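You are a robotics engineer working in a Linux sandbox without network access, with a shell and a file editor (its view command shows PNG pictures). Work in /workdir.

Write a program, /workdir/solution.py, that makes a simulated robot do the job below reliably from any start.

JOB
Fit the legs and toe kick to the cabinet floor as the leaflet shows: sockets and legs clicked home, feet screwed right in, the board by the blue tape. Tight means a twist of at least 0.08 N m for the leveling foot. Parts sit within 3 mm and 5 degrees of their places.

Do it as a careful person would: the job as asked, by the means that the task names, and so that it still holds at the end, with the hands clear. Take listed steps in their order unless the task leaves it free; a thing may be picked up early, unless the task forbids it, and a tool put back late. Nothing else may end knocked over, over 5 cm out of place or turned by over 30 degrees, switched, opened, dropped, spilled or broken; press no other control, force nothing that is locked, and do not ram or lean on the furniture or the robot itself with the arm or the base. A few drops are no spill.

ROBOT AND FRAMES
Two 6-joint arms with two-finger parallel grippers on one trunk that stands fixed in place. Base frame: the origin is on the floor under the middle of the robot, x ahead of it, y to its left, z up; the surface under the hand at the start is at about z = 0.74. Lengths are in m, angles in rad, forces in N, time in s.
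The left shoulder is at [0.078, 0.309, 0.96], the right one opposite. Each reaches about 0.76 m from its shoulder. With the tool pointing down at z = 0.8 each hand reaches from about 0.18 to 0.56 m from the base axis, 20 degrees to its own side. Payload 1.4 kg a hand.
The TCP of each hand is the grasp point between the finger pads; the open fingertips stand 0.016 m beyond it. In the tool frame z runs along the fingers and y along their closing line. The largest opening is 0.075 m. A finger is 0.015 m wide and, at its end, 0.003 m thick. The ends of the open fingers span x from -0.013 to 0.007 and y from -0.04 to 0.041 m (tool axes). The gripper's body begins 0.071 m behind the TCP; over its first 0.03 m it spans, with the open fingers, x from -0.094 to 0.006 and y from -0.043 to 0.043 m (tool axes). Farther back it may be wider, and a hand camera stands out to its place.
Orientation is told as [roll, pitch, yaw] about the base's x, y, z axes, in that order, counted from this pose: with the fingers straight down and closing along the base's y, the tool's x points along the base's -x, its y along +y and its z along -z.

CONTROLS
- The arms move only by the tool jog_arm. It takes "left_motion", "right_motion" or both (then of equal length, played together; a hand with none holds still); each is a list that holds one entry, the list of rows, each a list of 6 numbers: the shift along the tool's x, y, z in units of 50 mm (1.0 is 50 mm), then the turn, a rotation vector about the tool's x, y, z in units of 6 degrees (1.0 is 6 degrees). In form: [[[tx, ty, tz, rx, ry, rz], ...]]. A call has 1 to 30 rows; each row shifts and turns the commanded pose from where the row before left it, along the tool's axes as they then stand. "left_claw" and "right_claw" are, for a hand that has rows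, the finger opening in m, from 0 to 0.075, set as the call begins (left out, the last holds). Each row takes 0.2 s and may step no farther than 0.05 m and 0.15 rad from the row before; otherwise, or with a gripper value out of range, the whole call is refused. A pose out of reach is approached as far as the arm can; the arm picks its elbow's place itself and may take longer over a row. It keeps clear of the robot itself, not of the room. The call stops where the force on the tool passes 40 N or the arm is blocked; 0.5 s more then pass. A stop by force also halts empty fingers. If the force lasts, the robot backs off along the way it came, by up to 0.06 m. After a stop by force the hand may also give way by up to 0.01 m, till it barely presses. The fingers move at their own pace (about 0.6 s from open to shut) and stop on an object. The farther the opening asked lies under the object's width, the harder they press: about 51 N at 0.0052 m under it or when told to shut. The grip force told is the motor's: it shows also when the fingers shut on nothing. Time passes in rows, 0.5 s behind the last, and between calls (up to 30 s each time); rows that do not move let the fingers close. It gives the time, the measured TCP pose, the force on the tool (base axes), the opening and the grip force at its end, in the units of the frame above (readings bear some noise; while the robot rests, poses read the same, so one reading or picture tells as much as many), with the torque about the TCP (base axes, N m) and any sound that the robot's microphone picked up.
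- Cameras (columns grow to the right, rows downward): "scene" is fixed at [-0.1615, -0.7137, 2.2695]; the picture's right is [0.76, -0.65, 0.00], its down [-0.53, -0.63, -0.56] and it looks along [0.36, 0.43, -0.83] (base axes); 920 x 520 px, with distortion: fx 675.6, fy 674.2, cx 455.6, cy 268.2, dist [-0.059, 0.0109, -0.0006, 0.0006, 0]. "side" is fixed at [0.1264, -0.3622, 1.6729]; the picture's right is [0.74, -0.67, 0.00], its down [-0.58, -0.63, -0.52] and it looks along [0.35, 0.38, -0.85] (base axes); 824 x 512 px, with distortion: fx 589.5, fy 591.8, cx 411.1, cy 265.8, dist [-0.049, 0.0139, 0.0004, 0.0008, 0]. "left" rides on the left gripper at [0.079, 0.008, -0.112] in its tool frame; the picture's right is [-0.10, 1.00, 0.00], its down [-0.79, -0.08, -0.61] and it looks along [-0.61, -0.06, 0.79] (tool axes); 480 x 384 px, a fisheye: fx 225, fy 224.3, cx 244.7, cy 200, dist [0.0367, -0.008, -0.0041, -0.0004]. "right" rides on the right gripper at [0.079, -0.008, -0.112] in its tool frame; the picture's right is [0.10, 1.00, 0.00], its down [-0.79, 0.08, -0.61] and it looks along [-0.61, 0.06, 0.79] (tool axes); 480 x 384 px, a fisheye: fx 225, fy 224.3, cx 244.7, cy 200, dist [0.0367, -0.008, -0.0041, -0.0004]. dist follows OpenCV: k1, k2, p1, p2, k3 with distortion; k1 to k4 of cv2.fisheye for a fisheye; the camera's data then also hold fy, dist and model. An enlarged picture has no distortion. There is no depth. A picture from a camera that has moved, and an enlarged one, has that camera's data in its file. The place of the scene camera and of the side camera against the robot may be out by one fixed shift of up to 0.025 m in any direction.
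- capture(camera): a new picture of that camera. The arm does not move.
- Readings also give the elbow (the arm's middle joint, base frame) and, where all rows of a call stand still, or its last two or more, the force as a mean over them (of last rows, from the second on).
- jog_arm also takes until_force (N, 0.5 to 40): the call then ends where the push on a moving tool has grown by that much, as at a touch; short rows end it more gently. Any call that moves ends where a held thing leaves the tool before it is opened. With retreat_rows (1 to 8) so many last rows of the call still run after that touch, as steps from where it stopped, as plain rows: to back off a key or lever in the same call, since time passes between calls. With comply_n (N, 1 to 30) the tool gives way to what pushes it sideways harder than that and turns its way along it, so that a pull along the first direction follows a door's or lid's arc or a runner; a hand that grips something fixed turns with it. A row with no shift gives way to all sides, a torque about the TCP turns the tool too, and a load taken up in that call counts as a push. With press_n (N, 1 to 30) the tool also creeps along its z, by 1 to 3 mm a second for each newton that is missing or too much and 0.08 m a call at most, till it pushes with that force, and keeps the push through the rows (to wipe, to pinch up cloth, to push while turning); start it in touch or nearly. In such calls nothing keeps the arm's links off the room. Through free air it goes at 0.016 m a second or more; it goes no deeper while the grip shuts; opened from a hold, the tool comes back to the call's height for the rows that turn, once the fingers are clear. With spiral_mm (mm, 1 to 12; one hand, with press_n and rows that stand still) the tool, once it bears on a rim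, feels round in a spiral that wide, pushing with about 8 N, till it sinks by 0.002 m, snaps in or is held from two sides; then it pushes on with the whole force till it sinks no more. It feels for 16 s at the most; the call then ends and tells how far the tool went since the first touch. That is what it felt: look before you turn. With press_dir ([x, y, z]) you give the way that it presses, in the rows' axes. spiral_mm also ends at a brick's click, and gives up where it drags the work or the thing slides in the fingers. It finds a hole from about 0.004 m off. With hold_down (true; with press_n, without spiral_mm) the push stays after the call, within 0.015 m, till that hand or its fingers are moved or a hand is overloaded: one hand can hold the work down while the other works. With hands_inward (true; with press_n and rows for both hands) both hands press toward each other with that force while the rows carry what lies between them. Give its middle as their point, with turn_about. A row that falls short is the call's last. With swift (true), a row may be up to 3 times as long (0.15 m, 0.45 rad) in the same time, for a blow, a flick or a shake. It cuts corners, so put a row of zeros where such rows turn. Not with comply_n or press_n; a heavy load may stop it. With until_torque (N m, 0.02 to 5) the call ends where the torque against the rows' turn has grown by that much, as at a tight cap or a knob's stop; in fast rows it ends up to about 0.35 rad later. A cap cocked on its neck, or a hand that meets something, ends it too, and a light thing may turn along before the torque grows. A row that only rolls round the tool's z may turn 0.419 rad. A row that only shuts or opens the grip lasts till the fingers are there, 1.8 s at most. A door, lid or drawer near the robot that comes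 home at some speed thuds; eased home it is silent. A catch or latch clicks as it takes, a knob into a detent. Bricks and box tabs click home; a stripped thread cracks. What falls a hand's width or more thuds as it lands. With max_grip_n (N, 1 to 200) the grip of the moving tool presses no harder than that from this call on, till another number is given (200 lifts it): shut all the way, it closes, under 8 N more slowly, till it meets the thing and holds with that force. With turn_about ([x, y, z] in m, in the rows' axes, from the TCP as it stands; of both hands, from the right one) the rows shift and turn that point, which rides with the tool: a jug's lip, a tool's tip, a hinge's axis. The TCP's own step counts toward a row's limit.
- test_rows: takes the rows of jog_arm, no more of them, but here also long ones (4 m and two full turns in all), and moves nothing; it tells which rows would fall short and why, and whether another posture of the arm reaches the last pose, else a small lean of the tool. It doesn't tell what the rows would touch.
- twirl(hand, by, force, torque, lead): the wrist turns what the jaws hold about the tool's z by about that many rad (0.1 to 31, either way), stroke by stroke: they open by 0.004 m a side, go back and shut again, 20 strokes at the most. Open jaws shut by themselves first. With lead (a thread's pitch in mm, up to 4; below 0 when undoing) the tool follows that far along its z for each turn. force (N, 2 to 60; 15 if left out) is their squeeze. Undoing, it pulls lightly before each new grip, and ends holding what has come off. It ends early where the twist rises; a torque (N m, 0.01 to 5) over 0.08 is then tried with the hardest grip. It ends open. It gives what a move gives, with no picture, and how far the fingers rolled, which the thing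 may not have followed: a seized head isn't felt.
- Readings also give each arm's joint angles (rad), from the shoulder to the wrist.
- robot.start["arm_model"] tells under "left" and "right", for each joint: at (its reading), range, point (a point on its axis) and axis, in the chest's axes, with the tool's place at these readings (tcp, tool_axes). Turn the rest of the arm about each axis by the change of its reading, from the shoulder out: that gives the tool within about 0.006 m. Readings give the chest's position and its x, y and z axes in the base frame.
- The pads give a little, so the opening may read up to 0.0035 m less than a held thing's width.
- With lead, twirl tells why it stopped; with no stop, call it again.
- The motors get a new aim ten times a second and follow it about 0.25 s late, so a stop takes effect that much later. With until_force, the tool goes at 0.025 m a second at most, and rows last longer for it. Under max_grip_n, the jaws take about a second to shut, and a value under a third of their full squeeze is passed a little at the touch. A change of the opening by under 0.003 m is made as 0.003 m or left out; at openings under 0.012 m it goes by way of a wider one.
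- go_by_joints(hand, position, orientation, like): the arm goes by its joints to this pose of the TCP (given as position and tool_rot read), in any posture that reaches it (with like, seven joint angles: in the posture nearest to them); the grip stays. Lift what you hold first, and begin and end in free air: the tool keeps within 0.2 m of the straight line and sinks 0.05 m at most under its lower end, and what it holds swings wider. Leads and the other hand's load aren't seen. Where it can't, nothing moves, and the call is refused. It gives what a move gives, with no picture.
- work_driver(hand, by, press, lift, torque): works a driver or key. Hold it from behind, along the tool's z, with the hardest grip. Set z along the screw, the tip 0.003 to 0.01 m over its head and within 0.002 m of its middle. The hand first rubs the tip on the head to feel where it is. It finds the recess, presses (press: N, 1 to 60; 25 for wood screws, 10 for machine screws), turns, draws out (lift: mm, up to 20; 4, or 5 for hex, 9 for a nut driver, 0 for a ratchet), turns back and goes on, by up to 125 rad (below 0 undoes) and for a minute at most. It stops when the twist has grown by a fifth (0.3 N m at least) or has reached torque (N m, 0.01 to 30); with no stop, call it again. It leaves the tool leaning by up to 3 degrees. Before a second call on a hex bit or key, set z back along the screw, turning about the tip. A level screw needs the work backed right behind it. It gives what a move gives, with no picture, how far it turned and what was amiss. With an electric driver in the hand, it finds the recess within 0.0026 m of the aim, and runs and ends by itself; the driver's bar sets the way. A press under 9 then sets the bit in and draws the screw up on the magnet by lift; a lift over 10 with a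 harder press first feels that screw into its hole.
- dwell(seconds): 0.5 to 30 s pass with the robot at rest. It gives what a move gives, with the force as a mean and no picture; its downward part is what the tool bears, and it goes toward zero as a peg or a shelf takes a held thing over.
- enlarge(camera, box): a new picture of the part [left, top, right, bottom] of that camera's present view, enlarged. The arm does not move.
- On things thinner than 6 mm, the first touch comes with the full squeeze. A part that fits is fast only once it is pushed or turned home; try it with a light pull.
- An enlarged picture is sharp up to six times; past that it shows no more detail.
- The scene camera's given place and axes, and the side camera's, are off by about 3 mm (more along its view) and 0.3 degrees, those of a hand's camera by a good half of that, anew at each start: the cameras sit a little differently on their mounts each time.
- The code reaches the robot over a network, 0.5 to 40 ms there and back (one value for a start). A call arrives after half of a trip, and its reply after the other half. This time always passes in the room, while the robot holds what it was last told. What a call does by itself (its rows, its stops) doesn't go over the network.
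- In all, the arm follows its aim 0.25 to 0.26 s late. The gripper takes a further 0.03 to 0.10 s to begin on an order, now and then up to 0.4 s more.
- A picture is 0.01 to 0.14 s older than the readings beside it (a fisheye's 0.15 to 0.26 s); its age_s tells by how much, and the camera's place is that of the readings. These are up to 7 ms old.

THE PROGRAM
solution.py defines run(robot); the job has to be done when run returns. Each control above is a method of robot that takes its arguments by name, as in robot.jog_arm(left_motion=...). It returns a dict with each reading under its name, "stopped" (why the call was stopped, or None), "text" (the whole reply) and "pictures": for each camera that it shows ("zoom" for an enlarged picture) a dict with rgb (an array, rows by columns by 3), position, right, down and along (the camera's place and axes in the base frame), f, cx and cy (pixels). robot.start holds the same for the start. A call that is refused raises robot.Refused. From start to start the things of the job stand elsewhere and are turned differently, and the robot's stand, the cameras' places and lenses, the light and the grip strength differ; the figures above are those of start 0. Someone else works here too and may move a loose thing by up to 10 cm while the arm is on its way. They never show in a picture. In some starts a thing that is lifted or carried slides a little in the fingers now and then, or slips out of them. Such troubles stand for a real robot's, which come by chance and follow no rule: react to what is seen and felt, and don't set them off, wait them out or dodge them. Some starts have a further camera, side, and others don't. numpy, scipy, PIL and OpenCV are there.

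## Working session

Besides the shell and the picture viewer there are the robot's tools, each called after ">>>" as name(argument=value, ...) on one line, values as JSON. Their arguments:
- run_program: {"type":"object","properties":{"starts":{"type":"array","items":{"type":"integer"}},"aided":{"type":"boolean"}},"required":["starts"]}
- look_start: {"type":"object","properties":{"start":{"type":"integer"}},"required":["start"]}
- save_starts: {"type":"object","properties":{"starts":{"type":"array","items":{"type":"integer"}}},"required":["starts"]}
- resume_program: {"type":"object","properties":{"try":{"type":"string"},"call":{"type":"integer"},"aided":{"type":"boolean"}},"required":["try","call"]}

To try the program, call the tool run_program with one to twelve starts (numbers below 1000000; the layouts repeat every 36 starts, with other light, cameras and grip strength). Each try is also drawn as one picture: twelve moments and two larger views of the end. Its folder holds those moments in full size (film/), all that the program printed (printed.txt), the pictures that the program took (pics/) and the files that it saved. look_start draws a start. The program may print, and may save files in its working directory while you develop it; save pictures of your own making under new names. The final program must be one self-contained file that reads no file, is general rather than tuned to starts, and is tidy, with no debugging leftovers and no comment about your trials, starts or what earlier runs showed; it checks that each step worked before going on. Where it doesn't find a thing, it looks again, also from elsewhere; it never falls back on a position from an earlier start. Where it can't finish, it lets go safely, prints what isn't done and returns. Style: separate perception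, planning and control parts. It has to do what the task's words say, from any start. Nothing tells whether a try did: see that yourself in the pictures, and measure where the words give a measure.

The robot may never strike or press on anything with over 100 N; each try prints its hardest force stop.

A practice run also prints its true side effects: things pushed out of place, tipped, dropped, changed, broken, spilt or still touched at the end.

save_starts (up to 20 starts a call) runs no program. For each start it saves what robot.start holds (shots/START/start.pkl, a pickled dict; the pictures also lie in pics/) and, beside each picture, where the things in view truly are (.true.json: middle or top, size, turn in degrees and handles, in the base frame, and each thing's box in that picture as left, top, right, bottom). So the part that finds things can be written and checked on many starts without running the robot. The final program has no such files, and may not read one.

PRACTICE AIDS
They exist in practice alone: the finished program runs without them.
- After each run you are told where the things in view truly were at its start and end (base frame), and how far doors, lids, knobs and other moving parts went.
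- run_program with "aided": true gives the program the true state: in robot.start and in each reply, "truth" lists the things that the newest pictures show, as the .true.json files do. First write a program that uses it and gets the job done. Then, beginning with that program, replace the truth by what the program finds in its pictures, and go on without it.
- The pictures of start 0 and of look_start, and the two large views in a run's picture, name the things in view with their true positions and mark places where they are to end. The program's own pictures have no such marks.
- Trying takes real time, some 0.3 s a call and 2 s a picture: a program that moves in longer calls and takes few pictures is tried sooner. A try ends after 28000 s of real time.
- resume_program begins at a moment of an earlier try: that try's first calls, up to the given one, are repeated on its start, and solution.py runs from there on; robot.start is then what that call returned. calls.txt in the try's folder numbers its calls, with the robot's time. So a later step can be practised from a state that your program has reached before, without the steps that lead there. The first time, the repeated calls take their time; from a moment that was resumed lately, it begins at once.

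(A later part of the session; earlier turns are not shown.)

```bash
cd /workdir && cat h6.py; cat dev_main.py | head -120; python h6.py 063_start191 1259; python h6.py 063_start191 1260; python h6.py 063_start198 1396
```

```text
from w0 import *
import sys
r,n=sys.argv[1],int(sys.argv[2])
C=pickle.load(open(rundir(r)+'/calls.pkl','rb'))
for k,side,aim,kw,rep,who in C:
    if k==n:
        rows=np.array(kw[side+'_motion'][0]);print(k,side,who,{a:b for a,b in kw.items() if 'motion' not in a},len(rows));p=aim;L=Linkage(side)
        for row in rows:
            st=np.eye(4);st[:3,3]=row[:3]*.05;st[:3,:3]=Rotation.from_rotvec(row[3:]*6*DEG).as_matrix();p=p@st
            print((place_of(p)/MM).round(0),(L.backward(p)).round(2),'%.0f mm %.1f deg'%(np.linalg.norm(row[:3])*50,np.linalg.norm(row[3:])*6))
        print({a[len(side)+1:]:b for a,b in rep.items()})

import io,functools,os
LOG=open('log.txt','w');G={}
def log(*a):
    s=G.get('spy');print('%4d %6.1f'%((s.n,s.clock) if s else (0,0)),*a,file=LOG,flush=True)
def mm(v): return '['+' '.join('%.1f'%x for x in np.ravel(v)/MM)+']'
def dg(v): return '['+' '.join('%.1f'%x for x in np.ravel(v)/DEG)+']'
def tw(a,b): t=twist_between(a,b);return mm(t[:3])+dg(t[3:])
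def brief(x):
    if isinstance(x,Arm): return x.side
    if isinstance(x,Shape): return x.name
    if isinstance(x,Thing): return '%s@%s/%.0f'%(x.shape.name,mm(x.middle),lean_of(x.pose)/DEG)
    if isinstance(x,Move): return '%s %s c%.1f lean%.0f al%.0f %s'%(x.arm.side,brief(x.thing),x.cost,np.arccos(-(x.thing.pose@x.grasp)[2,2].clip(-1,1))/DEG,np.arccos(-x.grasp[2,2].clip(-1,1))/DEG,'final' if x.final else 'stage'+mm(place_of(x.goal)))
    if isinstance(x,(str,int,bool)): return str(x)
    if isinstance(x,float): return '%.4f'%x
    return ''
def trace(cls,name,after=None,before=True):
    f=getattr(cls,name)
    @functools.wraps(f)
    def g(self,*a,**k):
        if before: log(name,*[b for b in map(brief,a) if b])
        r=f(self,*a,**k)
        if after:
            t=after(self,r,*a)
            if t: log('   ',name,'>',t)
        return r
    setattr(cls,name,g)
SHAPES={s.name:s for s in (FITTED_CLIP,CLIP_RING,CLIP_CHANNEL,PANEL,SOCKET,LEG,FOOT,CLIP,BOARD,LEAFLET,RACK,ROBOT_BEAM,HAND,LINK)}
class Pk(pickle.Pickler):
    def persistent_id(s,o):
        if isinstance(o,Shape): return o.name
        if isinstance(o,Spy): return 'spy'
        if isinstance(o,View) : return 'view'
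class Up(pickle.Unpickler):
    def persistent_load(s,i): return G['spy'] if i=='spy' else None if i=='view' else SHAPES[i]
    def find_class(s,m,n): return globals()[n] if n in globals() and m.split('.')[0] not in('numpy','builtins') else super().find_class(m,n)
def state(job):
    return dict(world=job.world.__dict__,arms=[{**a.__dict__,'linkage':a.linkage.errors} for a in job.arms])
def flat(o):
    if isinstance(o,(Thing,Load)):
        if id(o) not in flat.seen: flat.seen[id(o)]=('OBJ',type(o).__name__,id(o),{k:flat(v) for k,v in o.__dict__.items()})
        return flat.seen[id(o)]
    if isinstance(o,Shape): return ('SHAPE',o.name)
    if isinstance(o,(Spy,View)): return None
    if isinstance(o,dict): return ('DICT',[(flat(k),flat(v)) for k,v in o.items()])
    if isinstance(o,list): return [flat(v) for v in o]
    if isinstance(o,tuple): return ('TUP',[flat(v) for v in o])
    return o
def unflat(o,seen):
    if isinstance(o,list): return [unflat(v,seen) for v in o]
    if not isinstance(o,tuple): return o
    if o[0]=='SHAPE': return SHAPES[o[1]]
    if o[0]=='DICT': return {unflat(k,seen):unflat(v,seen) for k,v in o[1]}
    if o[0]=='TUP': return tuple(unflat(v,seen) for v in o[1])
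    if o[2] not in seen: seen[o[2]]=globals()[o[1]](**{k:unflat(v,seen) for k,v in o[3].items()})
    return seen[o[2]]
STATES={};CALLS=[]
def checkpoint(job,tag=''):
    flat.seen={};STATES[G['spy'].n]=pickle.dumps(flat(state(job)));pickle.dump(STATES,open('states.pkl','wb'));log('CHECKPOINT',tag)
def restore(job,folder,n):
    st=unflat(pickle.loads(pickle.load(open(folder+'/states.pkl','rb'))[n]),{})
    job.world.__dict__.update(st['world'])
    if job.world.panel_origin is None and job.world.panel:
        first=unflat(pickle.loads(sorted(pickle.load(open(folder+'/states.pkl','rb')).items())[0][1]),{});job.world.panel_origin=place_of(first['world']['panel'].pose)
    for a,d in zip(job.arms,st['arms']):
        a.linkage.errors=d['linkage']
        for k in d:
            if k not in('robot','linkage','lens'): setattr(a,k,d[k])
_cap=Spy.__getattr__
def _spy(s,name):
    g=_cap(s,name)
    def h(**k):
        r=g(**k)
        if name in('capture','enlarge'): s.cam=k['camera']
        elif r.get('stopped') or r.get('heard'): log('      !',str(r.get('stopped'))[15:75],'|',r.get('heard'),[r.get(h+'_force') for h in('left','right') if h+'_motion' in k] if r.get('heard') else '')
        if name=='jog_arm' and 'job' in G:
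            a=[a for a in G['job'].arms if a.side+'_motion' in k][0];CALLS.append((s.n,a.side,a.aim,k,{x:y for x,y in r.items() if x.startswith(a.side) or x in('stopped','heard')},sys._getframe(4).f_code.co_name))
        return r
    return h
Spy.__getattr__=_spy
def pic(): return '#%d'%(G['spy'].npic+G.get('pic0',0))
VIEWS=[]
_locate=locate
_vi=View.__init__
def _vinit(s,*a): _vi(s,*a);s.pic=G['spy'].npic+G.get('pic0',0) if 'spy' in G else 0
View.__init__=_vinit
def locate(looks,shape,guess,cov):
  s=_locate(looks,shape,guess,cov)
  if G.get('verbose'):
        log('      see',*['#%d'%v.pic for v in looks],shape.name,'m%.2f d%.2f v%.2f'%(s.match,s.detail,s.in_view),tw(guess@shift(*shape.middle),s.pose@shift(*shape.middle)))
        for view,others in looks.items(): VIEWS.append(dict(n=G['spy'].n,pic=view.pic,cam=view.pose.copy(),side='left' if view.linkage.sense<0 else 'right',errors=view.linkage.errors.copy(),mount=view.mount,width=[a.width for a in G['job'].arms if a.linkage is view.linkage][0],shape=shape.name,guess=guess.copy(),cov=cov,pose=s.pose.copy(),others=[(o.shape.name,o.pose.copy()) for o in others]))
  return s
_print=print
def print(*a,**k):
    if 'file' not in k: log('PRINT',*a)
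    _print(*a,**k)
def tru(job,hole,names=('leveling foot','cabinet leg','leg socket','toe kick clip')):
    T=G['spy'].truth
    if not T: return ''
    T=T['things'] if isinstance(T,dict) else T
    f=[t for t in T if t['name']=='cabinet floor']
    if f: G['tp']=f[0]
    f=G.get('tp')
    if not f: return ''
    P=shift(*f['centre'][:2],PANEL_Z)@turn('z',f['yaw']*DEG);out=[]
    for t in T:
        p=apply(inverse(P),np.array(t['centre']))/MM
        if hole is None:
            if t['name']=='toe kick board': out.append('board%s t%s y%.0f'%(mm(p*MM),t['tilt'],wrap((t['yaw']-f['yaw'])*DEG)/DEG))
        elif t['name'] in names and np.hypot(*(p[:2]-HOLES[hole]))<25:
            out.append('%s(%.0f %.0f %.0f t%s y%.0f)'%(t['name'].split()[-1],*(p[:2]-HOLES[hole]),p[2],t['tilt'],wrap((t['yaw']-f['yaw'])*DEG)/DEG))
    return ' T:'+' '.join(out)
def true_seat(arm):
    T=G['spy'].truth
    if not T or not arm.load: return ''
    T=T['things'] if isinstance(T,dict) else T
    th=arm.load.thing;c=[t for t in T if t['name'].split()[-1]==th.shape.name]
    if not c: return ''
    t=min(c,key=lambda t:np.linalg.norm(t['centre']-th.middle))
    return ' T%s t%s/%.0f'%(mm(t['centre']-th.middle),t['tilt'],lean_of(th.pose)/DEG)
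1259 right travel {'right_claw': 0.0} 30
[ 412.  -13. 1064.] [ 0.58  0.48  0.94  1.24  1.14 -0.59] 26 mm 0.8 deg
[ 396.  -26. 1086.] [ 0.57  0.42  0.93  1.31  1.14 -0.59] 30 mm 0.0 deg
[ 378.  -40. 1106.] [ 0.57  0.37  0.92  1.38  1.14 -0.6 ] 30 mm 0.0 deg
[ 369.  -53. 1125.] [ 0.56  0.32  0.91  1.42  1.14 -0.61] 24 mm 1.5 deg
[ 390.  -64. 1141.] [ 0.51  0.29  0.91  1.36  1.15 -0.67] 29 mm 6.9 deg
[ 410.  -77. 1158.] [ 0.47  0.27  0.9   1.31  1.16 -0.73] 29 mm 6.9 deg
[ 428.  -91. 1178.] [ 0.43  0.24  0.9   1.25  1.18 -0.79] 30 mm 6.8 deg
[ 444. -106. 1198.] [ 0.39  0.22  0.89  1.19  1.19 -0.85] 30 mm 6.7 deg
[ 458. -122. 1219.] [ 0.36  0.19  0.89  1.14  1.2  -0.91] 30 mm 6.6 deg
[ 469. -139. 1241.] [ 0.32  0.17  0.89  1.08  1.21 -0.96] 30 mm 6.5 deg
[ 479. -149. 1255.] [ 0.3   0.16  0.88  1.04  1.23 -1.  ] 19 mm 4.7 deg
[ 491. -132. 1233.] [ 0.34  0.22  0.88  1.03  1.27 -1.  ] 30 mm 2.7 deg
[ 500. -114. 1211.] [ 0.38  0.27  0.89  1.01  1.31 -1.  ] 30 mm 2.7 deg
[ 508.  -96. 1189.] [ 0.43  0.32  0.89  1.    1.35 -0.99] 30 mm 2.7 deg
[ 514.  -77. 1166.] [ 0.47  0.37  0.89  0.99  1.39 -0.99] 30 mm 2.7 deg
[ 518.  -59. 1142.] [ 0.51  0.42  0.89  0.98  1.43 -0.99] 30 mm 2.7 deg
[ 520.  -41. 1119.] [ 0.55  0.47  0.89  0.97  1.47 -0.98] 30 mm 2.7 deg
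[ 520.  -23. 1095.] [ 0.59  0.52  0.89  0.95  1.5  -0.98] 30 mm 2.8 deg
[ 518.   -5. 1071.] [ 0.63  0.57  0.89  0.94  1.54 -0.98] 30 mm 2.8 deg
[ 515.   12. 1046.] [ 0.67  0.62  0.9   0.93  1.58 -0.97] 30 mm 2.8 deg
[ 509.   29. 1022.] [ 0.71  0.67  0.9   0.92  1.62 -0.97] 30 mm 2.9 deg
[503.  44. 998.] [ 0.75  0.72  0.9   0.91  1.66 -0.97] 30 mm 2.9 deg
[494.  59. 973.] [ 0.79  0.77  0.9   0.89  1.69 -0.97] 30 mm 3.0 deg
[485.  73. 948.] [ 0.83  0.82  0.9   0.88  1.73 -0.96] 30 mm 3.0 deg
[474.  86. 925.] [ 0.87  0.87  0.9   0.87  1.77 -0.96] 29 mm 3.0 deg
[467.  92. 911.] [ 0.89  0.9   0.9   0.86  1.79 -0.96] 17 mm 1.7 deg
[463.  96. 903.] [ 0.91  0.92  0.9   0.86  1.8  -0.96] 10 mm 1.1 deg
[460.  99. 896.] [ 0.92  0.93  0.91  0.85  1.81 -0.96] 8 mm 0.9 deg
[456. 102. 890.] [ 0.93  0.94  0.91  0.85  1.83 -0.96] 8 mm 0.9 deg
[452. 105. 883.] [ 0.94  0.96  0.91  0.85  1.84 -0.95] 9 mm 1.0 deg
{'d': None, 'position': [0.4549, 0.1022, 0.8801], 'tool_rot': [-0.495, -0.042, 1.85], 'force': [0.6, 0.5, 1.7], 'wrist_torque': [-0.03, 0.0, 0.02], 'width': 0.0, 'gripper_force': 38.3, 'joint angles': [0.934, 0.958, 0.0, 0.916, 0.84, 1.834, -0.963], 'elbow': [0.2, -0.1101, 1.1118], "joints allow a turn about the tool's z of": [3.142, -1.047]}
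1260 right travel {'right_claw': 0.0} 13
[447. 109. 874.] [ 0.96  0.98  0.91  0.84  1.85 -0.95] 11 mm 1.2 deg
[442. 112. 866.] [ 0.97  0.99  0.91  0.84  1.86 -0.95] 10 mm 1.1 deg
[439. 115. 859.] [ 0.98  1.01  0.91  0.84  1.87 -0.95] 8 mm 0.9 deg
[435. 117. 853.] [ 0.99  1.02  0.91  0.83  1.88 -0.95] 8 mm 0.9 deg
[430. 119. 846.] [ 1.    1.04  0.91  0.83  1.9  -0.95] 8 mm 0.9 deg
[426. 121. 840.] [ 1.01  1.05  0.91  0.83  1.91 -0.95] 8 mm 0.9 deg
[422. 123. 833.] [ 1.03  1.06  0.91  0.82  1.92 -0.95] 8 mm 0.9 deg
[418. 125. 827.] [ 1.04  1.08  0.91  0.82  1.93 -0.95] 8 mm 0.9 deg
[416. 126. 820.] [ 1.04  1.09  0.92  0.81  1.93 -0.95] 8 mm 0.5 deg
[416. 126. 812.] [ 1.04  1.1   0.93  0.78  1.93 -0.95] 8 mm 0.0 deg
[416. 126. 804.] [ 1.04  1.11  0.94  0.76  1.93 -0.95] 8 mm 0.0 deg
[416. 126. 804.] [ 1.04  1.11  0.94  0.76  1.93 -0.95] 0 mm 0.0 deg
[416. 126. 804.] [ 1.04  1.11  0.94  0.76  1.93 -0.95] 0 mm 0.0 deg
{'d': None, 'position': [0.4484, 0.1141, 0.8554], 'tool_rot': [-0.684, 0.213, 1.82], 'force': [-8.6, -6.2, 30.8], 'mean force': [-8.71, -6.96, 31.17], 'wrist_torque': [0.32, 0.06, 0.03], 'width': 0.0, 'gripper_force': 37.6, 'joint angles': [1.038, 1.073, 0.0, 0.922, 0.737, 2.169, -0.988], 'elbow': [0.1881, -0.0829, 1.0859], "joints allow a turn about the tool's z of": [3.142, -1.047]}
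1396 right travel {'right_claw': 0.0} 22
[ 491. -151. 1025.] [ 0.24  0.42  1.2   1.12  1.07 -1.2 ] 24 mm 7.1 deg
[ 495. -136. 1006.] [ 0.3   0.46  1.2   1.1   1.17 -1.23] 24 mm 6.7 deg
[ 497. -122.  988.] [ 0.37  0.5   1.2   1.08  1.27 -1.26] 23 mm 6.7 deg
[ 497. -107.  972.] [ 0.43  0.53  1.2   1.06  1.37 -1.29] 22 mm 6.7 deg
[497. -92. 958.] [ 0.5   0.57  1.2   1.04  1.47 -1.32] 21 mm 6.7 deg
[495. -77. 945.] [ 0.56  0.61  1.2   1.03  1.56 -1.35] 20 mm 6.7 deg
[492. -62. 933.] [ 0.62  0.65  1.2   1.01  1.65 -1.38] 19 mm 6.7 deg
[488. -47. 923.] [ 0.68  0.68  1.2   0.99  1.75 -1.41] 19 mm 6.6 deg
[492. -44. 894.] [ 0.68  0.72  1.26  0.9   1.75 -1.41] 29 mm 0.0 deg
[493. -43. 873.] [ 0.68  0.74  1.3   0.83  1.75 -1.41] 21 mm 0.0 deg
[493. -43. 863.] [ 0.68  0.75  1.32  0.8   1.75 -1.41] 10 mm 0.0 deg
[493. -43. 855.] [ 0.68  0.76  1.34  0.77  1.75 -1.41] 8 mm 0.0 deg
[493. -43. 848.] [ 0.68  0.77  1.35  0.75  1.75 -1.41] 8 mm 0.0 deg
[493. -43. 840.] [ 0.68  0.78  1.37  0.72  1.75 -1.41] 8 mm 0.0 deg
[492. -44. 832.] [ 0.68  0.79  1.39  0.7   1.75 -1.41] 8 mm 0.0 deg
[492. -44. 824.] [ 0.68  0.8   1.4   0.67  1.75 -1.41] 8 mm 0.0 deg
[491. -45. 816.] [ 0.68  0.81  1.42  0.65  1.75 -1.41] 8 mm 0.0 deg
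[490. -45. 809.] [ 0.68  0.82  1.43  0.62  1.75 -1.41] 8 mm 0.0 deg
[489. -46. 801.] [ 0.68  0.83  1.45  0.59  1.75 -1.41] 8 mm 0.0 deg
[488. -47. 793.] [ 0.68  0.84  1.47  0.57  1.75 -1.41] 8 mm 0.0 deg
[488. -47. 793.] [ 0.68  0.84  1.47  0.57  1.75 -1.41] 0 mm 0.0 deg
[488. -47. 793.] [ 0.68  0.84  1.47  0.57  1.75 -1.41] 0 mm 0.0 deg
{'d': None, 'position': [0.5432, -0.0248, 0.8459], 'tool_rot': [-0.588, 0.197, 2.002], 'force': [-4.1, 5.5, 24.7], 'mean force': [-4.88, 5.03, 25.34], 'wrist_torque': [0.02, -0.46, -0.01], 'width': 0.0157, 'gripper_force': 8.2, 'joint angles': [0.682, 0.803, 0.0, 1.449, 0.342, 1.871, -1.464], 'elbow': [0.2229, -0.168, 1.1431], "joints allow a turn about the tool's z of": [3.491, -0.524], '': 'pop'}
```

```bash
cd /workdir && cat h8.py | head -60; cat u2.py; sed -n 120,200p dev_main.py
```

```text
from mock import *
import mock
R=[]
_r=Planner.route
def route(s,arm,goal,op):
    w,g=_r(s,arm,goal,op);P=place_of(arm.linkage.forward(w))
    far=np.minimum(np.linalg.norm(P-P[0],axis=1),np.linalg.norm(P-P[-1],axis=1))>50*MM
    L=np.linalg.norm(np.diff(P,axis=0),axis=1)
    h=(place_of(arm.linkage.forward(w[1:])@arm.load.seat)[:,2]-TABLE_Z)@L/max(L.sum(),1e-6) if arm.load else np.nan
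    if far.any(): R.append((g[far].min()/MM,bool(arm.load),h/MM,L.sum(),sys._getframe(2).f_code.co_name))
    return w,g
Planner.route=route
Fitter.square_clips=lambda *a:None
for s in eval(sys.argv[1]):
    LINE.clear();job=make(s,np.random.default_rng(s));job.TRIES=2
    job.persist(job.make_room);job.work();job.persist(job.withdraw);print(s,len(job.world.fitted),[x for x in LINE if x[0]=='<'])
A=np.array([r[:4] for r in R])
for ld in (0,1):
    a=A[A[:,1]==ld];print(ld,len(a),[(t,int((a[:,0]<t).sum())) for t in (5,10,15,20,25)],'h %.0f len %.2f'%(a[:,2].mean(),a[:,3].mean()))
print([(round(r[0]),r[4]) for r in R if r[0]<12])
from u1 import *
import json,glob
def loadpic(f):
    p=json.load(open(f[:-4]+'.json'));p['rgb']=cv2.imread(f)[:,:,::-1];return p
def unpack(p):
    q=dict(p);q['rgb']=cv2.imdecode(p['rgb'],1);return q
if __name__=='__main__':
    D=pickle.load(open('runs/021_start0/survey.pkl','rb'))
    for d in D[::3]: print(d['side'],(d['errors']/Linkage.ERROR_SIZE).round(1))
    M={d['side']:d['mount'] for d in D};L={h:Linkage(h) for h in M};looks=[];P=tpanel(0)
    for f in sorted(glob.glob('runs/021_start0/pics/*.png'))[6:21]:
        h=f.split('_')[-1][:-4];v=View(loadpic(f),L[h],M[h],.075);s=locate(v,PANEL,P,camera_doubt(v,place_of(P),18,4));looks.append((v,s))
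        tw=twist_between(P,s.pose);print(h,v.joints.round(2),'%.2f %.2f'%(s.match,s.in_view),(tw[:3]/MM).round(1),(tw[3:]/DEG).round(1))
    loc=[inverse(v.pose)@s.pose for v,s in looks];Q=calibrate(P,looks);print(twist_between(P,Q))
    for h in L: print((L[h].errors/Linkage.ERROR_SIZE).round(1))
    print([ (np.linalg.norm(twist_between(Q,v.pose@l)[:3])/MM).round(1).item() for (v,s),l in zip(looks,loc)])
    return ' T%s t%s/%.0f'%(mm(t['centre']-th.middle),t['tilt'],lean_of(th.pose)/DEG)
def setup(robot):
    spy=G['spy']=Spy(robot);job=G['job']=Job(spy)
    for n in('take','press_again','set_down','rake','pull_panel','insert','screw','let_go','back_off','put_aside','take_board','insert_board','draw_board','square_clips','regrip_board','tighten_with_clip','straighten','lift_off'):
        if hasattr(Fitter,n): trace(Fitter,n)
    trace(Fitter,'stroke',lambda s,r,c,hole,*a:'%.0f tw %.2f add %.2f'%(s.world.turned[hole]/DEG,c.twists[-1],c.added_twist),False)
    trace(Fitter,'foot_height',lambda s,r,arm,hole,*a:'h %.1f off%s'%(r/MM,mm(apply(inverse(s.world.home(FOOT,hole)),s.world.fitted[FOOT,hole].middle)[:2]))+tru(job,hole),False)
    trace(Fitter,'leave',None)
    trace(Scout,'height_of_fitted',lambda s,r,arm,shape,hole,*a:'' if shape is FOOT else 'h %s'%(r and round(r/MM,1))+tru(job,hole),False)
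    trace(Arm,'unwind')
    trace(Crank,'miss',lambda s,r,*a:'@%.0f '%(s.angle/DEG)+mm(r[:3])+dg(r[3:]),False)
    trace(Crank,'swing',lambda s,r,*a:s.push and '@%.0f F%s T%s'%(s.angle/DEG,s.arm.force.round(0),s.arm.torque),False)
    def after_go(s,r,depth,force=0,*a):
        t='%.1f/%.0fN%s d %.1f off%s F%s T%s'%(depth/MM,force,' wig' if a else '',s.depth/MM,tw(shift(*s.depth*s.down)@s.start@shift(*s.point),s.arm.pose@shift(*s.point)),s.arm.force.round(0),s.arm.torque)
        if G.get('flex') and force>=10:
            v=s.arm.view();W=job.world;g=W.panel.pose;x=_locate({v:job.scout.in_the_way(s.arm)},PANEL,g,camera_doubt(v,place_of(g),5,1.5))
            true=g@inverse(x.pose)@s.arm.linkage.true_pose(s.arm.joints);t+=' cam'+tw(s.arm.pose,true)
            G.setdefault('FLEX',[]).append((s.arm.side,s.arm.linkage.errors.copy(),s.arm.joints,true,s.arm.force,s.arm.torque,force,x.match,s.point));pickle.dump(G['FLEX'],open('flex.pkl','wb'))
        return t
    trace(Plunge,'go',after_go,False)
    trace(Fitter,'close_in',lambda s,r,arm,th,g,*a:tw(th.pose@g,arm.pose),False)
    trace(Scout,'gauge',lambda s,r,arm,hole,*a:tw(spun_like(r,arm.load.thing.pose) if arm.load.thing.shape.round else r,arm.load.thing.pose)+' rl%.1f'%(lean_of(r,s.world.panel.pose)/DEG)+tru(job,hole),False)
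    f4=Scout.sight_load
    def sight_load(s,arm,margin,*a):
        old=arm.load.seat.copy();r=f4(s,arm,margin,*a);mid=shift(*arm.load.thing.shape.middle)
        if not r or np.abs(old-arm.load.seat).max()>1e-6: log('   seat',margin,r,tw(old@mid,arm.load.seat@mid),true_seat(arm))
        return r
    Scout.sight_load=sight_load
    trace(Scout,'check_panel',lambda s,r:mm(place_of(s.world.panel.pose))+'%.1f'%(yaw_of(s.world.panel.pose)/DEG),False)
    trace(Arm,'grip',lambda s,r,*a:'w %.1f'%(s.width/MM),False)
    for n in('find_missing','learn_ends','find_board','find_panel','check_panel'): trace(Scout,n,lambda s,r,*a:'',n!='learn_ends')
    f=Job.bring
    def bring(self,shape,hole,*a):
        checkpoint(self,'%s %s'%(shape.name,hole));return f(self,shape,hole,*a)
    Job.bring=bring
    trace(Scout,'clip_turn',lambda s,r,w,hole:('None' if r is None else '%.1f'%(r/DEG))+' @%.0f'%(s.world.turned[hole]/DEG)+tru(job,hole,('toe kick clip','leveling foot')),False)
    trace(Scout,'post_watcher',lambda s,r,arm,p,*a:mm(apply(inverse(s.world.panel.pose),place_of(r.pose@r.mount))),False)
    trace(Scout,'gauge_left_board',lambda s,r,*a:('None' if r is None else mm(r[:3])+dg(r[3:]))+tru(job,None),False)
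    trace(Clamp,'go',lambda s,r,*a:'%s %s'%(mm(s.state[:3]),[(mm(place_of(a.pose)-place_of(s.starts[a])),round(a.width/MM,1)) for a in s.inwards]),False)
    trace(Scout,'gauge_held_board',lambda s,r,arm,*w:tw(np.eye(4),inverse(r)@arm.load.thing.pose)+' F'+str(arm.force.round(0))+tru(job,None),False)
    def after_fb(s,r,*a):
        return tw(np.eye(4),inverse(s.world.panel.pose)@r.pose)+tru(job,None)
    trace(Scout,'find_board',after_fb,False)
    f3=Job.fit_board
    def fit_board(self,*a): checkpoint(job,'board');return f3(self,*a)
    Job.fit_board=fit_board
    f2=Fitter.screw
    def screw(self,*a): checkpoint(job,'screw');return f2(self,*a)
    Fitter.screw=screw
    return job
def finish(job):
    checkpoint(job,'end');pickle.dump(VIEWS,open('views.pkl','wb'));pickle.dump(CALLS,open('calls.pkl','wb'))
    _print('t %.0f n %d fitted %d'%(G['spy'].clock,G['spy'].n,len(job.world.fitted)))
```

```bash
cd /workdir && cat src/a_base.py
```

```text
"""Fit four sockets, two clips, four legs, four feet and the toe kick board to a cabinet floor.

The file has five parts: geometry and models, perception, planning, control, and the job itself.
Lengths are in metres and angles in radians; a pose is a 4 x 4 matrix in the base frame.
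"""
import itertools
from contextlib import contextmanager, suppress
from dataclasses import dataclass
from functools import cached_property

import cv2
import numpy as np
from scipy.ndimage import gaussian_filter1d
from scipy.optimize import least_squares
from scipy.spatial.transform import Rotation

# ======================================================================================
# Geometry and models
# ======================================================================================

MM = 0.001
DEG = np.pi / 180
UP = np.array([0.0, 0.0, 1.0])
TABLE_Z = 0.74
PANEL_Z = 0.758


class Setback(Exception):
    """A step did not work out; it may be tried again."""


def unit(vectors):
    return vectors / (np.linalg.norm(vectors, axis=-1, keepdims=True) + 1e-12)


def wrap(angle):
    return (angle + np.pi) % (2 * np.pi) - np.pi


def shift(x=0.0, y=0.0, z=0.0):
    """Translation, or a stack of them."""
    offset = np.stack(np.broadcast_arrays(x, y, z), -1)
    poses = np.tile(np.eye(4), offset.shape[:-1] + (1, 1))
    poses[..., :3, 3] = offset
    return poses


def turn(axis, angle):
    """Rotation about the axis 'x', 'y' or 'z', or a stack of them."""
    i, j = {"x": (1, 2), "y": (2, 0), "z": (0, 1)}[axis]
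    poses = np.tile(np.eye(4), np.shape(angle) + (1, 1))
    poses[..., i, i] = poses[..., j, j] = np.cos(angle)
    poses[..., j, i] = np.sin(angle)
    poses[..., i, j] = -np.sin(angle)
    return poses


FINGERS_DOWN = turn("y", np.pi)
inverse = np.linalg.inv


def apply(pose, points):
    return points @ np.swapaxes(pose[..., :3, :3], -1, -2) + (pose[:3, 3] if pose.ndim == 2 else pose[..., None, :3, 3])


def place_of(pose):
    return pose[..., :3, 3]


def yaw_of(pose):
    return np.arctan2(pose[1, 0], pose[0, 0])


def rotation_vector(matrix):
    return Rotation.from_matrix(matrix[..., :3, :3]).as_rotvec()


def moved(pose, twist, pivot=None):
    """The pose turned by twist[3:] about the pivot (its own origin if none) and shifted by twist[:3]."""
    pivot = place_of(pose) if pivot is None else pivot
    motion = np.eye(4)
    motion[:3, :3] = Rotation.from_rotvec(twist[3:]).as_matrix()
    motion[:3, 3] = pivot + twist[:3] - motion[:3, :3] @ pivot
    return motion @ pose


def twist_between(start, end):
    """The twist for which moved(start, twist) is end."""
    return np.concatenate([place_of(end) - place_of(start), rotation_vector(end @ inverse(start))], -1)


def between(start, end, length, angle):
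    """Evenly spaced poses after the start and up to the end, no farther apart than the length and the angle."""
    twist = twist_between(start, end)
    count = 1 + int(max(np.linalg.norm(twist[:3]) / length, np.linalg.norm(twist[3:]) / angle))
    return [moved(start, twist * (k + 1) / count) for k in range(count)]


def turn_between(start, end):
    """The shortest rotation vector that takes one direction to another."""
    axis = np.cross(start, end)
    return unit(axis) * np.arctan2(np.linalg.norm(axis), start @ end)


def lean_of(pose, other=np.eye(4)):
    """The angle between the z axes of two poses."""
    return np.arccos(np.clip(pose[:3, 2] @ other[:3, 2], -1, 1))


def level(pose, height):
    """The upright pose with the same place and heading, at the given height."""
    return shift(pose[0, 3], pose[1, 3], height) @ turn("z", yaw_of(pose))


class Solid:
    """A box, or the upright cylinder that fits into it; given in millimetres."""

    def __init__(self, x, y, z, round_=False):
        low, high = np.array([x, y, z], float).T * MM
        self.middle, self.half, self.round = (low + high) / 2, (high - low) / 2, round_

    def distance(self, points):
        """Signed distance of points from the surface."""
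        over = np.abs(points - self.middle)
        if self.round:
            over = [np.hypot(over[..., 0], over[..., 1]) - self.half[0], over[..., 2] - self.half[2]]
        else:
            over = [over[..., i] - self.half[i] for i in range(3)]
        return np.sqrt(sum(np.maximum(o, 0) ** 2 for o in over)) + np.minimum(np.maximum.reduce(over), 0)

    def entry(self, eye, rays, shrink):
        """Multiple of each ray at which it enters the solid; infinite where it misses."""
        eye, half = eye - self.middle, self.half - shrink
        rays = np.where(np.abs(rays) < 1e-9, 1e-9, rays)
        near, far = (-np.sign(rays) * half - eye) / rays, (np.sign(rays) * half - eye) / rays
        if self.round:
            square, along = (rays[:, :2] ** 2).sum(1), rays[:, :2] @ eye[:2]
            root = along ** 2 - square * (eye[:2] @ eye[:2] - half[0] ** 2)
            reach = np.sign(root) * np.sqrt(np.abs(root))
            near[:, 0], far[:, 0] = (-along - reach) / square, (-along + reach) / square
        near, far = near.max(1), far.min(1)
        return np.where((near < far) & (far > 0), near, np.inf)

    def corners(self):
        if self.round:
            ring = circle(self.half[0] / MM, 0, 24)[:, :3]
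            return np.vstack([ring - self.half * UP, ring + self.half * UP]) + self.middle
        return self.middle + self.half * np.array(list(itertools.product((-1, 1), repeat=3)))

    def edges(self, spacing):
        """Points along the sharp edges, each with its tangent."""
        if self.round:
            radius = self.half[0] / MM
            return np.vstack([circle(radius, (self.middle[2] + side * self.half[2]) / MM, int(6.3 * radius / spacing))
                              for side in (-1, 1)])
        return np.vstack([line(a / MM, b / MM, spacing) for a, b in itertools.combinations(self.corners(), 2)
                          if np.count_nonzero(a - b) == 1 and np.linalg.norm(a - b) > 8 * MM])


def cylinder(radius, bottom, top):
    return Solid((-radius, radius), (-radius, radius), (bottom, top), round_=True)


def circle(radius, height, count, middle=(0, 0)):
    """Rows of point and tangent, anticlockwise round a level circle given in millimetres."""
    angle = (np.arange(count) + 0.5) * 2 * np.pi / count
    cos, sin = np.cos(angle), np.sin(angle)
    points = np.c_[middle[0] + radius * cos, middle[1] + radius * sin, np.full(count, height)]
    return np.c_[points * MM, -sin, cos, np.zeros(count)]


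def line(start, end, spacing):
    """Rows of point and tangent along a straight edge given in millimetres."""
    start, span = np.array(start, float), np.subtract(end, start)
    count = max(2, int(np.linalg.norm(span) / spacing))
    points = start + (np.arange(count)[:, None] + 0.5) / count * span
    return np.c_[points * MM, np.tile(unit(span), (count, 1))]


def rectangle(x, y, spacing, z=0):
    corners = [(x[0], y[0], z), (x[1], y[0], z), (x[1], y[1], z), (x[0], y[1], z)]
    return np.vstack([line(corners[i - 1], corners[i], spacing) for i in range(4)])


def reverse(edges):
    return edges * [1, 1, 1, -1, -1, -1]


class Shape:
    """A kind of thing: its solids, the edges that a camera sees on it and how it may come to rest.

    Each tint weighs the logarithms of red, green and blue so that the thing stands out from some
    background. A flat shape is seen by its marks alone, which have the thing on their left.
    Besides upright, it may rest in the attitudes that a tilt and a spin before it give, in degrees.
    The grain is how closely its edges can be expected to fit a picture, in millimetres.
    """

    def __init__(self, name, solids, tints=(0, 0, 0), marks=(), spacing=3.0, flat=False, rests=(), grain=0.35):
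        self.name, self.solids, self.flat, self.grain = name, solids, flat, grain * MM
        self.tints, self.spacing = np.array(tints, np.float32, ndmin=2), spacing
        self.rests = [turn("y", tilt * DEG) @ turn("z", spin * DEG) for tilt, spin in [(0, 0), *rests]]
        self.edges = np.vstack(list(marks) + ([] if flat else [solid.edges(spacing) for solid in solids]))
        self.corners = np.vstack([solid.corners() for solid in solids])
        self.middle = (self.corners.min(0) + self.corners.max(0)) / 2
        self.radius = np.linalg.norm(self.corners - self.middle, axis=1).max()
        self.round = all(solid.round for solid in solids)
        if solids[0].round:
            self.middle = self.middle * UP

    def distance(self, points):
        return np.minimum.reduce([solid.distance(points) for solid in self.solids])

    def entry(self, eye, rays, shrink=0.0):
        return np.minimum.reduce([solid.entry(eye, rays, shrink) for solid in self.solids])

    def contrast(self, change):
        """How well a change of the colours' logarithms suits a step from the background onto this shape."""
        return (change @ self.tints.T).max(-1)

    def resting(self, spot, support, rest, yaw=0.0):
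        """The pose in which it rests in that attitude on a level support, with its middle over the spot."""
        pose = turn("z", yaw) @ rest
        return shift(*(spot[:2] - apply(pose, self.middle)[:2]), support - apply(pose, self.corners)[:, 2].min()) @ pose


# Holes in the panel's frame: x along its length, y toward the blue tape, z up from its top face.
HOLES = {"left tape-side": (-155, 78), "right tape-side": (155, 78), "left plain": (-155, -78), "right plain": (155, -78)}
CLIP_HOLES = [name for name, (_, y) in HOLES.items() if y > 0]
DARK = [(-0.4, -0.4, -0.4), (-1.2, -0.3, 0.7)]

PANEL = Shape("cabinet floor", [Solid((-205, 205), (-135, 135), (-18, 0))], [(0.6, 0, 1.4), (-2, 0, 2)], flat=True, marks=[
    *[rectangle((-205, 205), (-135, 135), 5, z) for z in (0, -18)], reverse(rectangle((-100, 100), (75, 99), 5)),
    *[reverse(circle(7.4, 0, 14, hole)) for hole in HOLES.values()]])
SOCKET = Shape("socket", [cylinder(21, 18, 42.8), cylinder(27, 13.8, 18), cylinder(7, 0.7, 13.8)], DARK,
               [circle(16.4, 42.4, 30)], rests=[(32, 0), (103, 0), (180, 0)])
LEG = Shape("leg", [cylinder(16, 0.8, 79.2)], DARK, [circle(11.3, 79.2, 24)], rests=[(90, 0)])  # its upper end is the open one
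LEG_FLIPPED = shift(0, 0, 80 * MM) @ turn("x", np.pi)
FOOT = Shape("foot", [cylinder(25.3, 25, 37.8), cylinder(10.9, 0.8, 25)], [(-3, 0, 3), (-3, -1.5, 3)],
             [circle(15.7, 38, 30)], rests=[(60, 0), (180, 0)])
CLIP = Shape("clip", [cylinder(25.5, 0, 18)] + [Solid((-12, 12), y, (0, top)) for y, top in [
    ((27.2, 48.5), 4), ((27.2, 31.2), 24), ((44.5, 48.5), 24), ((27.2, 28), 30.2), ((47.7, 48.5), 30.2)]],
    (4, -4, 0), [circle(21.5, 18, 40)], rests=[(90, -17), (90, -163), (167, 90), (90, -90)])
FITTED_TINTS = [*CLIP.tints, (3, 0, -1.5)]  # a fitted clip may be seen against the board
FITTED_CLIP = Shape("clip", CLIP.solids, FITTED_TINTS, [circle(21.5, 18, 40)])
CLIP_RING, CLIP_CHANNEL = Shape("ring", CLIP.solids[:1], FITTED_TINTS), Shape("channel", CLIP.solids[1:], FITTED_TINTS)
BOARD = Shape("board", [Solid((-205, 205), (-6, 6), (0, 88))], (6, -9.6, 3.6), spacing=6, grain=0.7, marks=[
    line((x, *start), (x, *end), spacing) for x in (-205, 205) for start, end, spacing in [
        ((-6, 0), (-6, 88), 5), ((6, 0), (6, 88), 5), ((-6, 0), (6, 0), 1.2), ((-6, 88), (6, 88), 1.2)]])
LEAFLET = Shape("leaflet", [Solid((-215, 215), (-25, 305), (-110, 6))], (0.6, 0, 1.4), [rectangle((-210, 210), (0, 297), 6)], 6, flat=True)
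LEAFLET_LEAN = shift(0, 0, 18 * MM) @ turn("x", 61 * DEG)
RACK = Shape("rack", [Solid((-20, 20), (-175, 175), (0, 15))], spacing=99)
ROBOT_BEAM = Shape("robot", [Solid((-100, 155), (-420, 420), (770, 865)), Solid((-100, 40), (-60, 60), (770, 1600))], spacing=999)

# Height of each part's origin over the panel when it is home, and how deep it goes into what takes it.
HOME_HEIGHT = {SOCKET: -13 * MM, CLIP: 5 * MM, LEG: 5 * MM, FOOT: 61 * MM, BOARD: 9 * MM}
DEPTH = {SOCKET: 13 * MM, CLIP: 25 * MM, LEG: 25 * MM, FOOT: 24 * MM, BOARD: 27 * MM}
PLACES = {SOCKET: list(HOLES), CLIP: CLIP_HOLES, LEG: list(HOLES), FOOT: list(HOLES), BOARD: [None]}  # in the leaflet's order
CLICKING = (SOCKET, LEG)
RECEIVER = {CLIP: SOCKET, LEG: SOCKET, FOOT: LEG}
TIPS = {BOARD: np.array([(-0.155, 0, 0), (0.155, 0, 0)])}  # the points that go in first, where that is not the origin
STRIP_SPAN = 540 * MM  # between the two strips in which sockets and feet are laid out
CHANNEL = 37.8 * MM  # from the middle of a clip's ring to the middle of its channel
CLIP_LEAD = 3 * DEG  # a clip is set this far anticlockwise of its home, since tightening the foot takes it along
THREAD_LENGTH, THREAD_PITCH = 9 * MM, 3 * MM
FOOT_WIDTH, FOOT_GRIP = 50.5 * MM, 31.5 * MM  # of the rim by which a foot is turned, and its height on the foot


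@dataclass(eq=False)
class Thing:
    shape: Shape
    pose: np.ndarray
    ends_known: bool = True  # false for a leg that may lie the other way round

    @property
    def middle(self):
        return apply(self.pose, self.shape.middle)

    def sunk_into(self, home):
        """Whether it stands in that home, if not all the way down."""
        x, y, z = place_of(inverse(home) @ self.pose)
        return np.hypot(x, y) < 6 * MM and z < DEPTH[self.shape] - 3 * MM and lean_of(self.pose, home) < 7 * DEG


class World:
    """What the robot believes to be where."""

    def __init__(self):
        self.panel = None
        self.panel_origin = None  # where it lay at first
        self.loose = []
        self.fitted = {}  # (shape, hole) -> Thing; the board has no hole
        self.last_seen = None  # where a part that has gone astray was last seen
        self.turned = dict.fromkeys(HOLES, 0.0)  # how far each foot has been turned
        self.tight = set()  # the holes whose feet are tight
        self.screwed = set()  # those at which, besides, any clip stands right
        self.fixtures = [Thing(ROBOT_BEAM, np.eye(4))]
        self.ground = TABLE_Z + 0.09  # the hands stay over this height until the table has been looked over

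    def things(self, without=()):
        every = self.fixtures + self.loose + list(self.fitted.values()) + ([self.panel] if self.panel else [])
        return [thing for thing in every if thing not in without]

    @contextmanager
    def hands_over(self, height):
        """Keep the hands that far over the table, on which things may stand unknown."""
        ground, self.ground = self.ground, max(self.ground, TABLE_Z + height)
        try:
            yield
        finally:
            self.ground = ground

    def lose(self, thing):
        """Strike a thing off, to be looked for again."""
        self.loose = [other for other in self.loose if other is not thing]
        self.last_seen = thing.middle

    def unfit(self, shape, hole):
        """Note that a part is not home, though it should still be at its place."""
        self.loose.append(self.fitted.pop((shape, hole)))

    def at_hand(self, shape):
        return [thing for thing in self.loose if thing.shape is shape]

    def missing(self, shape):
        """How many parts of a shape are not accounted for."""
        return len(PLACES[shape]) - sum(thing.shape is shape for thing in self.things())

    def home(self, shape, hole):
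        """The pose in which a part is to end."""
        x, y = np.array(HOLES[hole]) * MM if hole else (0.0, HOLES[CLIP_HOLES[0]][1] * MM + CHANNEL)
        return self.panel.pose @ shift(x, y, HOME_HEIGHT[shape])

    def move_panel(self, pose):
        for thing in self.fitted.values():
            thing.pose = pose @ inverse(self.panel.pose) @ thing.pose
        self.panel.pose = pose

    def support(self, spot):
        """Height of the surface under a spot."""
        local = apply(inverse(level(self.panel.pose, PANEL_Z)), np.r_[spot[:2], PANEL_Z])
        return PANEL_Z if PANEL.distance(local) < 1e-6 else TABLE_Z


# The hand in its tool frame, in millimetres: a finger's outline as x, z and thickness, and the body.
FINGER = np.array([(-6, 16, 3), (7, 16, 3), (7, -10, 8), (-28, -10, 8), (-50, -35, 19), (7, -50, 26), (-70, -47, 26),
                   (-95, -55, 26), (-95, -72, 26), (7, -72, 26)]) * MM
HAND_BODY = Solid((-95, 9), (-50, 50), (-125, -66))
FINGER_BALLS = np.array([(-4.5, 14.5, 1.5), (5.5, 14.5, 1.5), (4.5, 5, 2.5), (-12, 5, 2.5), (3.5, -7, 3.5), (-21, -7, 3.5),
                         (1, -20, 6), (-14, -20, 6), (-29, -20, 6), (-3, -36, 10), (-21, -36, 10), (-38, -36, 10),
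                         (-5, -55, 12), (-27, -55, 12), (-50, -55, 12), (-70, -58, 11), (-87, -62, 8)]) * MM
BODY_BALLS = np.array([(x, y, -78, 14) for x in (-6, -31, -56, -81) for y in (-31, 0, 31)] + [
    (-44, 0, -110, 34), (-44, 0, -140, 34), (-44, 0, -170, 42), (-84, 0, -101, 16), (10, 0, -126, 12), (35, 0, -126, 12),
    (60, 0, -126, 12), (88, 4, -123, 16), (88, -4, -123, 16)]) * MM
HAND = Shape("hand", [HAND_BODY, Solid((-40, 9), (-18, 18), (-66, 16)), Solid((-85, 105), (-30, 30), (-170, -100))], spacing=99)
LINK = Shape("link", [Solid((-42, 42), (-42, 42), (-42, 42))], spacing=99)
WIDEST = 0.075
FINGERTIP = np.array([0, 0, 16]) * MM
SHUT_TIPS = np.array(list(itertools.product((-6, 7), (-3, 3), (16,)))) * MM


def hand_balls(opening):
    """Rows of x, y, z and radius that fill out the hand."""
    x, z, radius = FINGER_BALLS.T
    return np.vstack([np.c_[x, side * (opening / 2 + radius), z, radius] for side in (-1, 1)] + [BODY_BALLS])


class Linkage:
    """An arm's geometry, and how its true joints and camera differ from those that are read."""

    SHOULDER_Z, SHOULDER_OUT, UPPER, LOWER, BEND, WRIST = 0.96, 0.02, 0.264, 0.25224, 0.24017, 0.0741
    TOOL = np.array([0.0439, 0.0, 0.1663])
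    LOW = np.array([-2.583, -1.536, BEND + 0.12, -1.536, 0.035, -2.059])
    HIGH = np.array([3.019, 2.059, 2.97, 1.536, 3.107, 2.059])
    FOLD = np.array([0, -0.49, 1, -0.51, 0, 0])  # bends the elbow so that the hand draws straight in
    # Radians by which each joint gives under a newton metre: in its motor, and in its link, where no reading shows it.
    MOTOR_GIVE = 1 / np.array([400, 350, 350, 13, 13, 13])
    MOST_GIVE = 0.33  # the robot takes a wrist that gives more than this for blocked
    LINK_GIVE = np.array([1, 1, 1, 0, 0, 0]) / 1000
    # Expected size of the errors: joint zeros, sag of two joints, a shift of the whole, the camera's mount.
    ERROR_SIZE = np.r_[np.array([0.7, 0.8, 0.8, 4, 3, 3.5, 0.6, 0.6]) * DEG, np.array([25, 15, 12, 1.7, 1.7, 1.7]) * MM, [0.17 * DEG] * 3]
    USUAL = np.array([0.3, 0.6, 1.75, 0.8, np.pi / 2, 0.3])  # in such a posture they nearly cancel at the fingers

    def __init__(self, side):
        self.sense = {"left": -1, "right": 1}[side]
        self.base = np.array([0.06, -0.3 * self.sense, self.SHOULDER_Z])
        self.errors = np.zeros(len(self.ERROR_SIZE))

    def joint_places(self, joints):
        """Elbow, wrist, and the joint that carries the hand."""
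        yaw, upper, elbow, wrist = np.moveaxis(joints, -1, 0)[:4]
        slope = np.stack([upper, upper + elbow - self.BEND, upper + elbow + wrist], -1)
        lengths = np.array([self.UPPER, self.LOWER, self.WRIST])
        out, up = self.SHOULDER_OUT + np.cumsum(lengths * np.sin(slope), -1), np.cumsum(lengths * np.cos(slope), -1)
        yaw = self.sense * yaw[..., None]
        return self.base + np.stack([out * np.cos(yaw), out * np.sin(yaw), up], -1)

    def forward(self, joints):
        yaw, upper, elbow, wrist, swing, roll = np.moveaxis(joints, -1, 0)
        pose = (turn("z", self.sense * yaw) @ turn("y", upper + elbow + wrist - np.pi)
                @ turn("x", self.sense * (np.pi / 2 - swing)) @ turn("z", -self.sense * roll) @ FINGERS_DOWN)
        pose[..., :3, 3] = self.joint_places(joints)[..., 2, :] + pose[..., :3, :3] @ self.TOOL
        return pose

    def backward(self, pose):
        """Joint angles for a tool pose; past its reach the elbow's angle goes below its range."""
        centre = place_of(pose) - pose[..., :3, :3] @ self.TOOL - self.base
        yaw = np.arctan2(centre[..., 1], centre[..., 0])
        local = turn("z", -yaw) @ pose @ FINGERS_DOWN
        slope = np.arctan2(local[..., 0, 2], local[..., 2, 2]) + np.pi
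        out = np.hypot(centre[..., 0], centre[..., 1]) - self.SHOULDER_OUT - self.WRIST * np.sin(slope)
        up = centre[..., 2] - self.WRIST * np.cos(slope)
        cosine = (out ** 2 + up ** 2 - self.UPPER ** 2 - self.LOWER ** 2) / (2 * self.UPPER * self.LOWER)
        bend = np.arccos(np.clip(cosine, -1, 1)) - np.maximum(cosine - 1, 0)
        upper = np.arctan2(out, up) - np.arctan2(self.LOWER * np.sin(bend), self.UPPER + self.LOWER * np.cos(bend))
        swing = np.pi / 2 + self.sense * np.arcsin(np.clip(local[..., 1, 2], -1, 1))
        roll = -self.sense * np.arctan2(local[..., 1, 0], local[..., 1, 1])
        return np.stack([self.sense * yaw, upper, bend + self.BEND, slope - upper - bend - self.BEND, swing, roll], -1)

    def jacobian(self, joints):
        """Columns of the tool's twist for a unit turn of each joint."""
        return twist_between(self.forward(joints), self.forward(joints + 1e-5 * np.eye(6))).T / 1e-5

    def within_reach(self, pose):
        """The pose, or else the nearest one that the joints' ranges allow."""
        joints = self.backward(pose)
        if self.slack(joints) > 0:
            return pose
        low = self.low(joints)
        fit = least_squares(lambda angles: twist_between(self.forward(angles), pose) * [1, 1, 1, 0.2, 0.2, 0.2],
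                            np.clip(joints, low + 0.01, self.HIGH - 0.01), bounds=(low, self.HIGH), max_nfev=20)
        return self.forward(fit.x)

    def torques(self, joints, push, point):
        """The joints' torques with which the hand pushes so at a point of its tool frame."""
        poses = self.true_pose(joints[..., None, :] + 1e-5 * np.eye(7, 6))
        places = place_of(poses) + np.einsum("...jab,...b->...ja", poses[..., :3, :3], point)
        return (places[..., :6, :] - places[..., 6:, :]) @ push / 1e-5

    def room(self, joints, senses):
        """How far each joint's aim may lead in that sense."""
        return np.minimum(np.where(senses > 0, self.HIGH - joints, joints - self.LOW) - 0.01, self.MOST_GIVE)

    def joint_error(self, joints):
        error = np.zeros(joints.shape) + self.errors[:6]
        forearm = np.sin(joints[..., 1] + joints[..., 2] - self.BEND)
        error[..., 1] += self.errors[6] * (np.sin(joints[..., 1]) + 0.6 * forearm)
        error[..., 2] += self.errors[7] * forearm
        return error

    def straightest(self, joints):
        """The elbow's bend at which the arm reaches farthest: the greater its errors that way, the sooner it falls short."""
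        outward = unit(self.joint_places(joints)[..., 1, :] - self.base)
        return np.sqrt(np.abs(outward @ self.errors[8:11]) / 0.135)[..., None]

    def true_pose(self, joints):
        """Where the tool is when the joints read so."""
        bend = joints[..., 2:3] - self.BEND
        fold = np.sqrt(bend ** 2 + self.straightest(joints) ** 4 / (bend ** 2 + 0.05)) - np.abs(bend)
        return shift(*self.errors[8:11]) @ self.forward(joints + self.joint_error(joints) + fold * self.FOLD)

    def read_joints(self, pose):
        """What the joints read when the tool is truly there."""
        joints = self.backward(shift(*-self.errors[8:11]) @ pose)
        joints = joints - self.joint_error(joints)
        folded = joints[..., 2:3] - self.BEND
        half = (np.maximum(folded, 0) ** 2 + 0.05) / 2
        bend = np.sqrt(np.maximum(half + np.sqrt(np.maximum(half ** 2 - self.straightest(joints) ** 4, 0)) - 0.05, 0))
        return joints + np.minimum(bend - folded, 0) * self.FOLD

    def camera_pose(self, joints, mount):
        return self.true_pose(joints) @ moved(mount, self.errors[11:])

    def low(self, joints):
        """The lower ends of the joints' useful ranges near that posture."""
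        return np.maximum(self.LOW, np.where(self.FOLD == 1, self.BEND + self.straightest(joints), -np.inf))

    def slack(self, joints):
        """How far the nearest joint is from the end of its range."""
        return np.minimum(joints - self.low(joints), self.HIGH - joints).min(-1)
```

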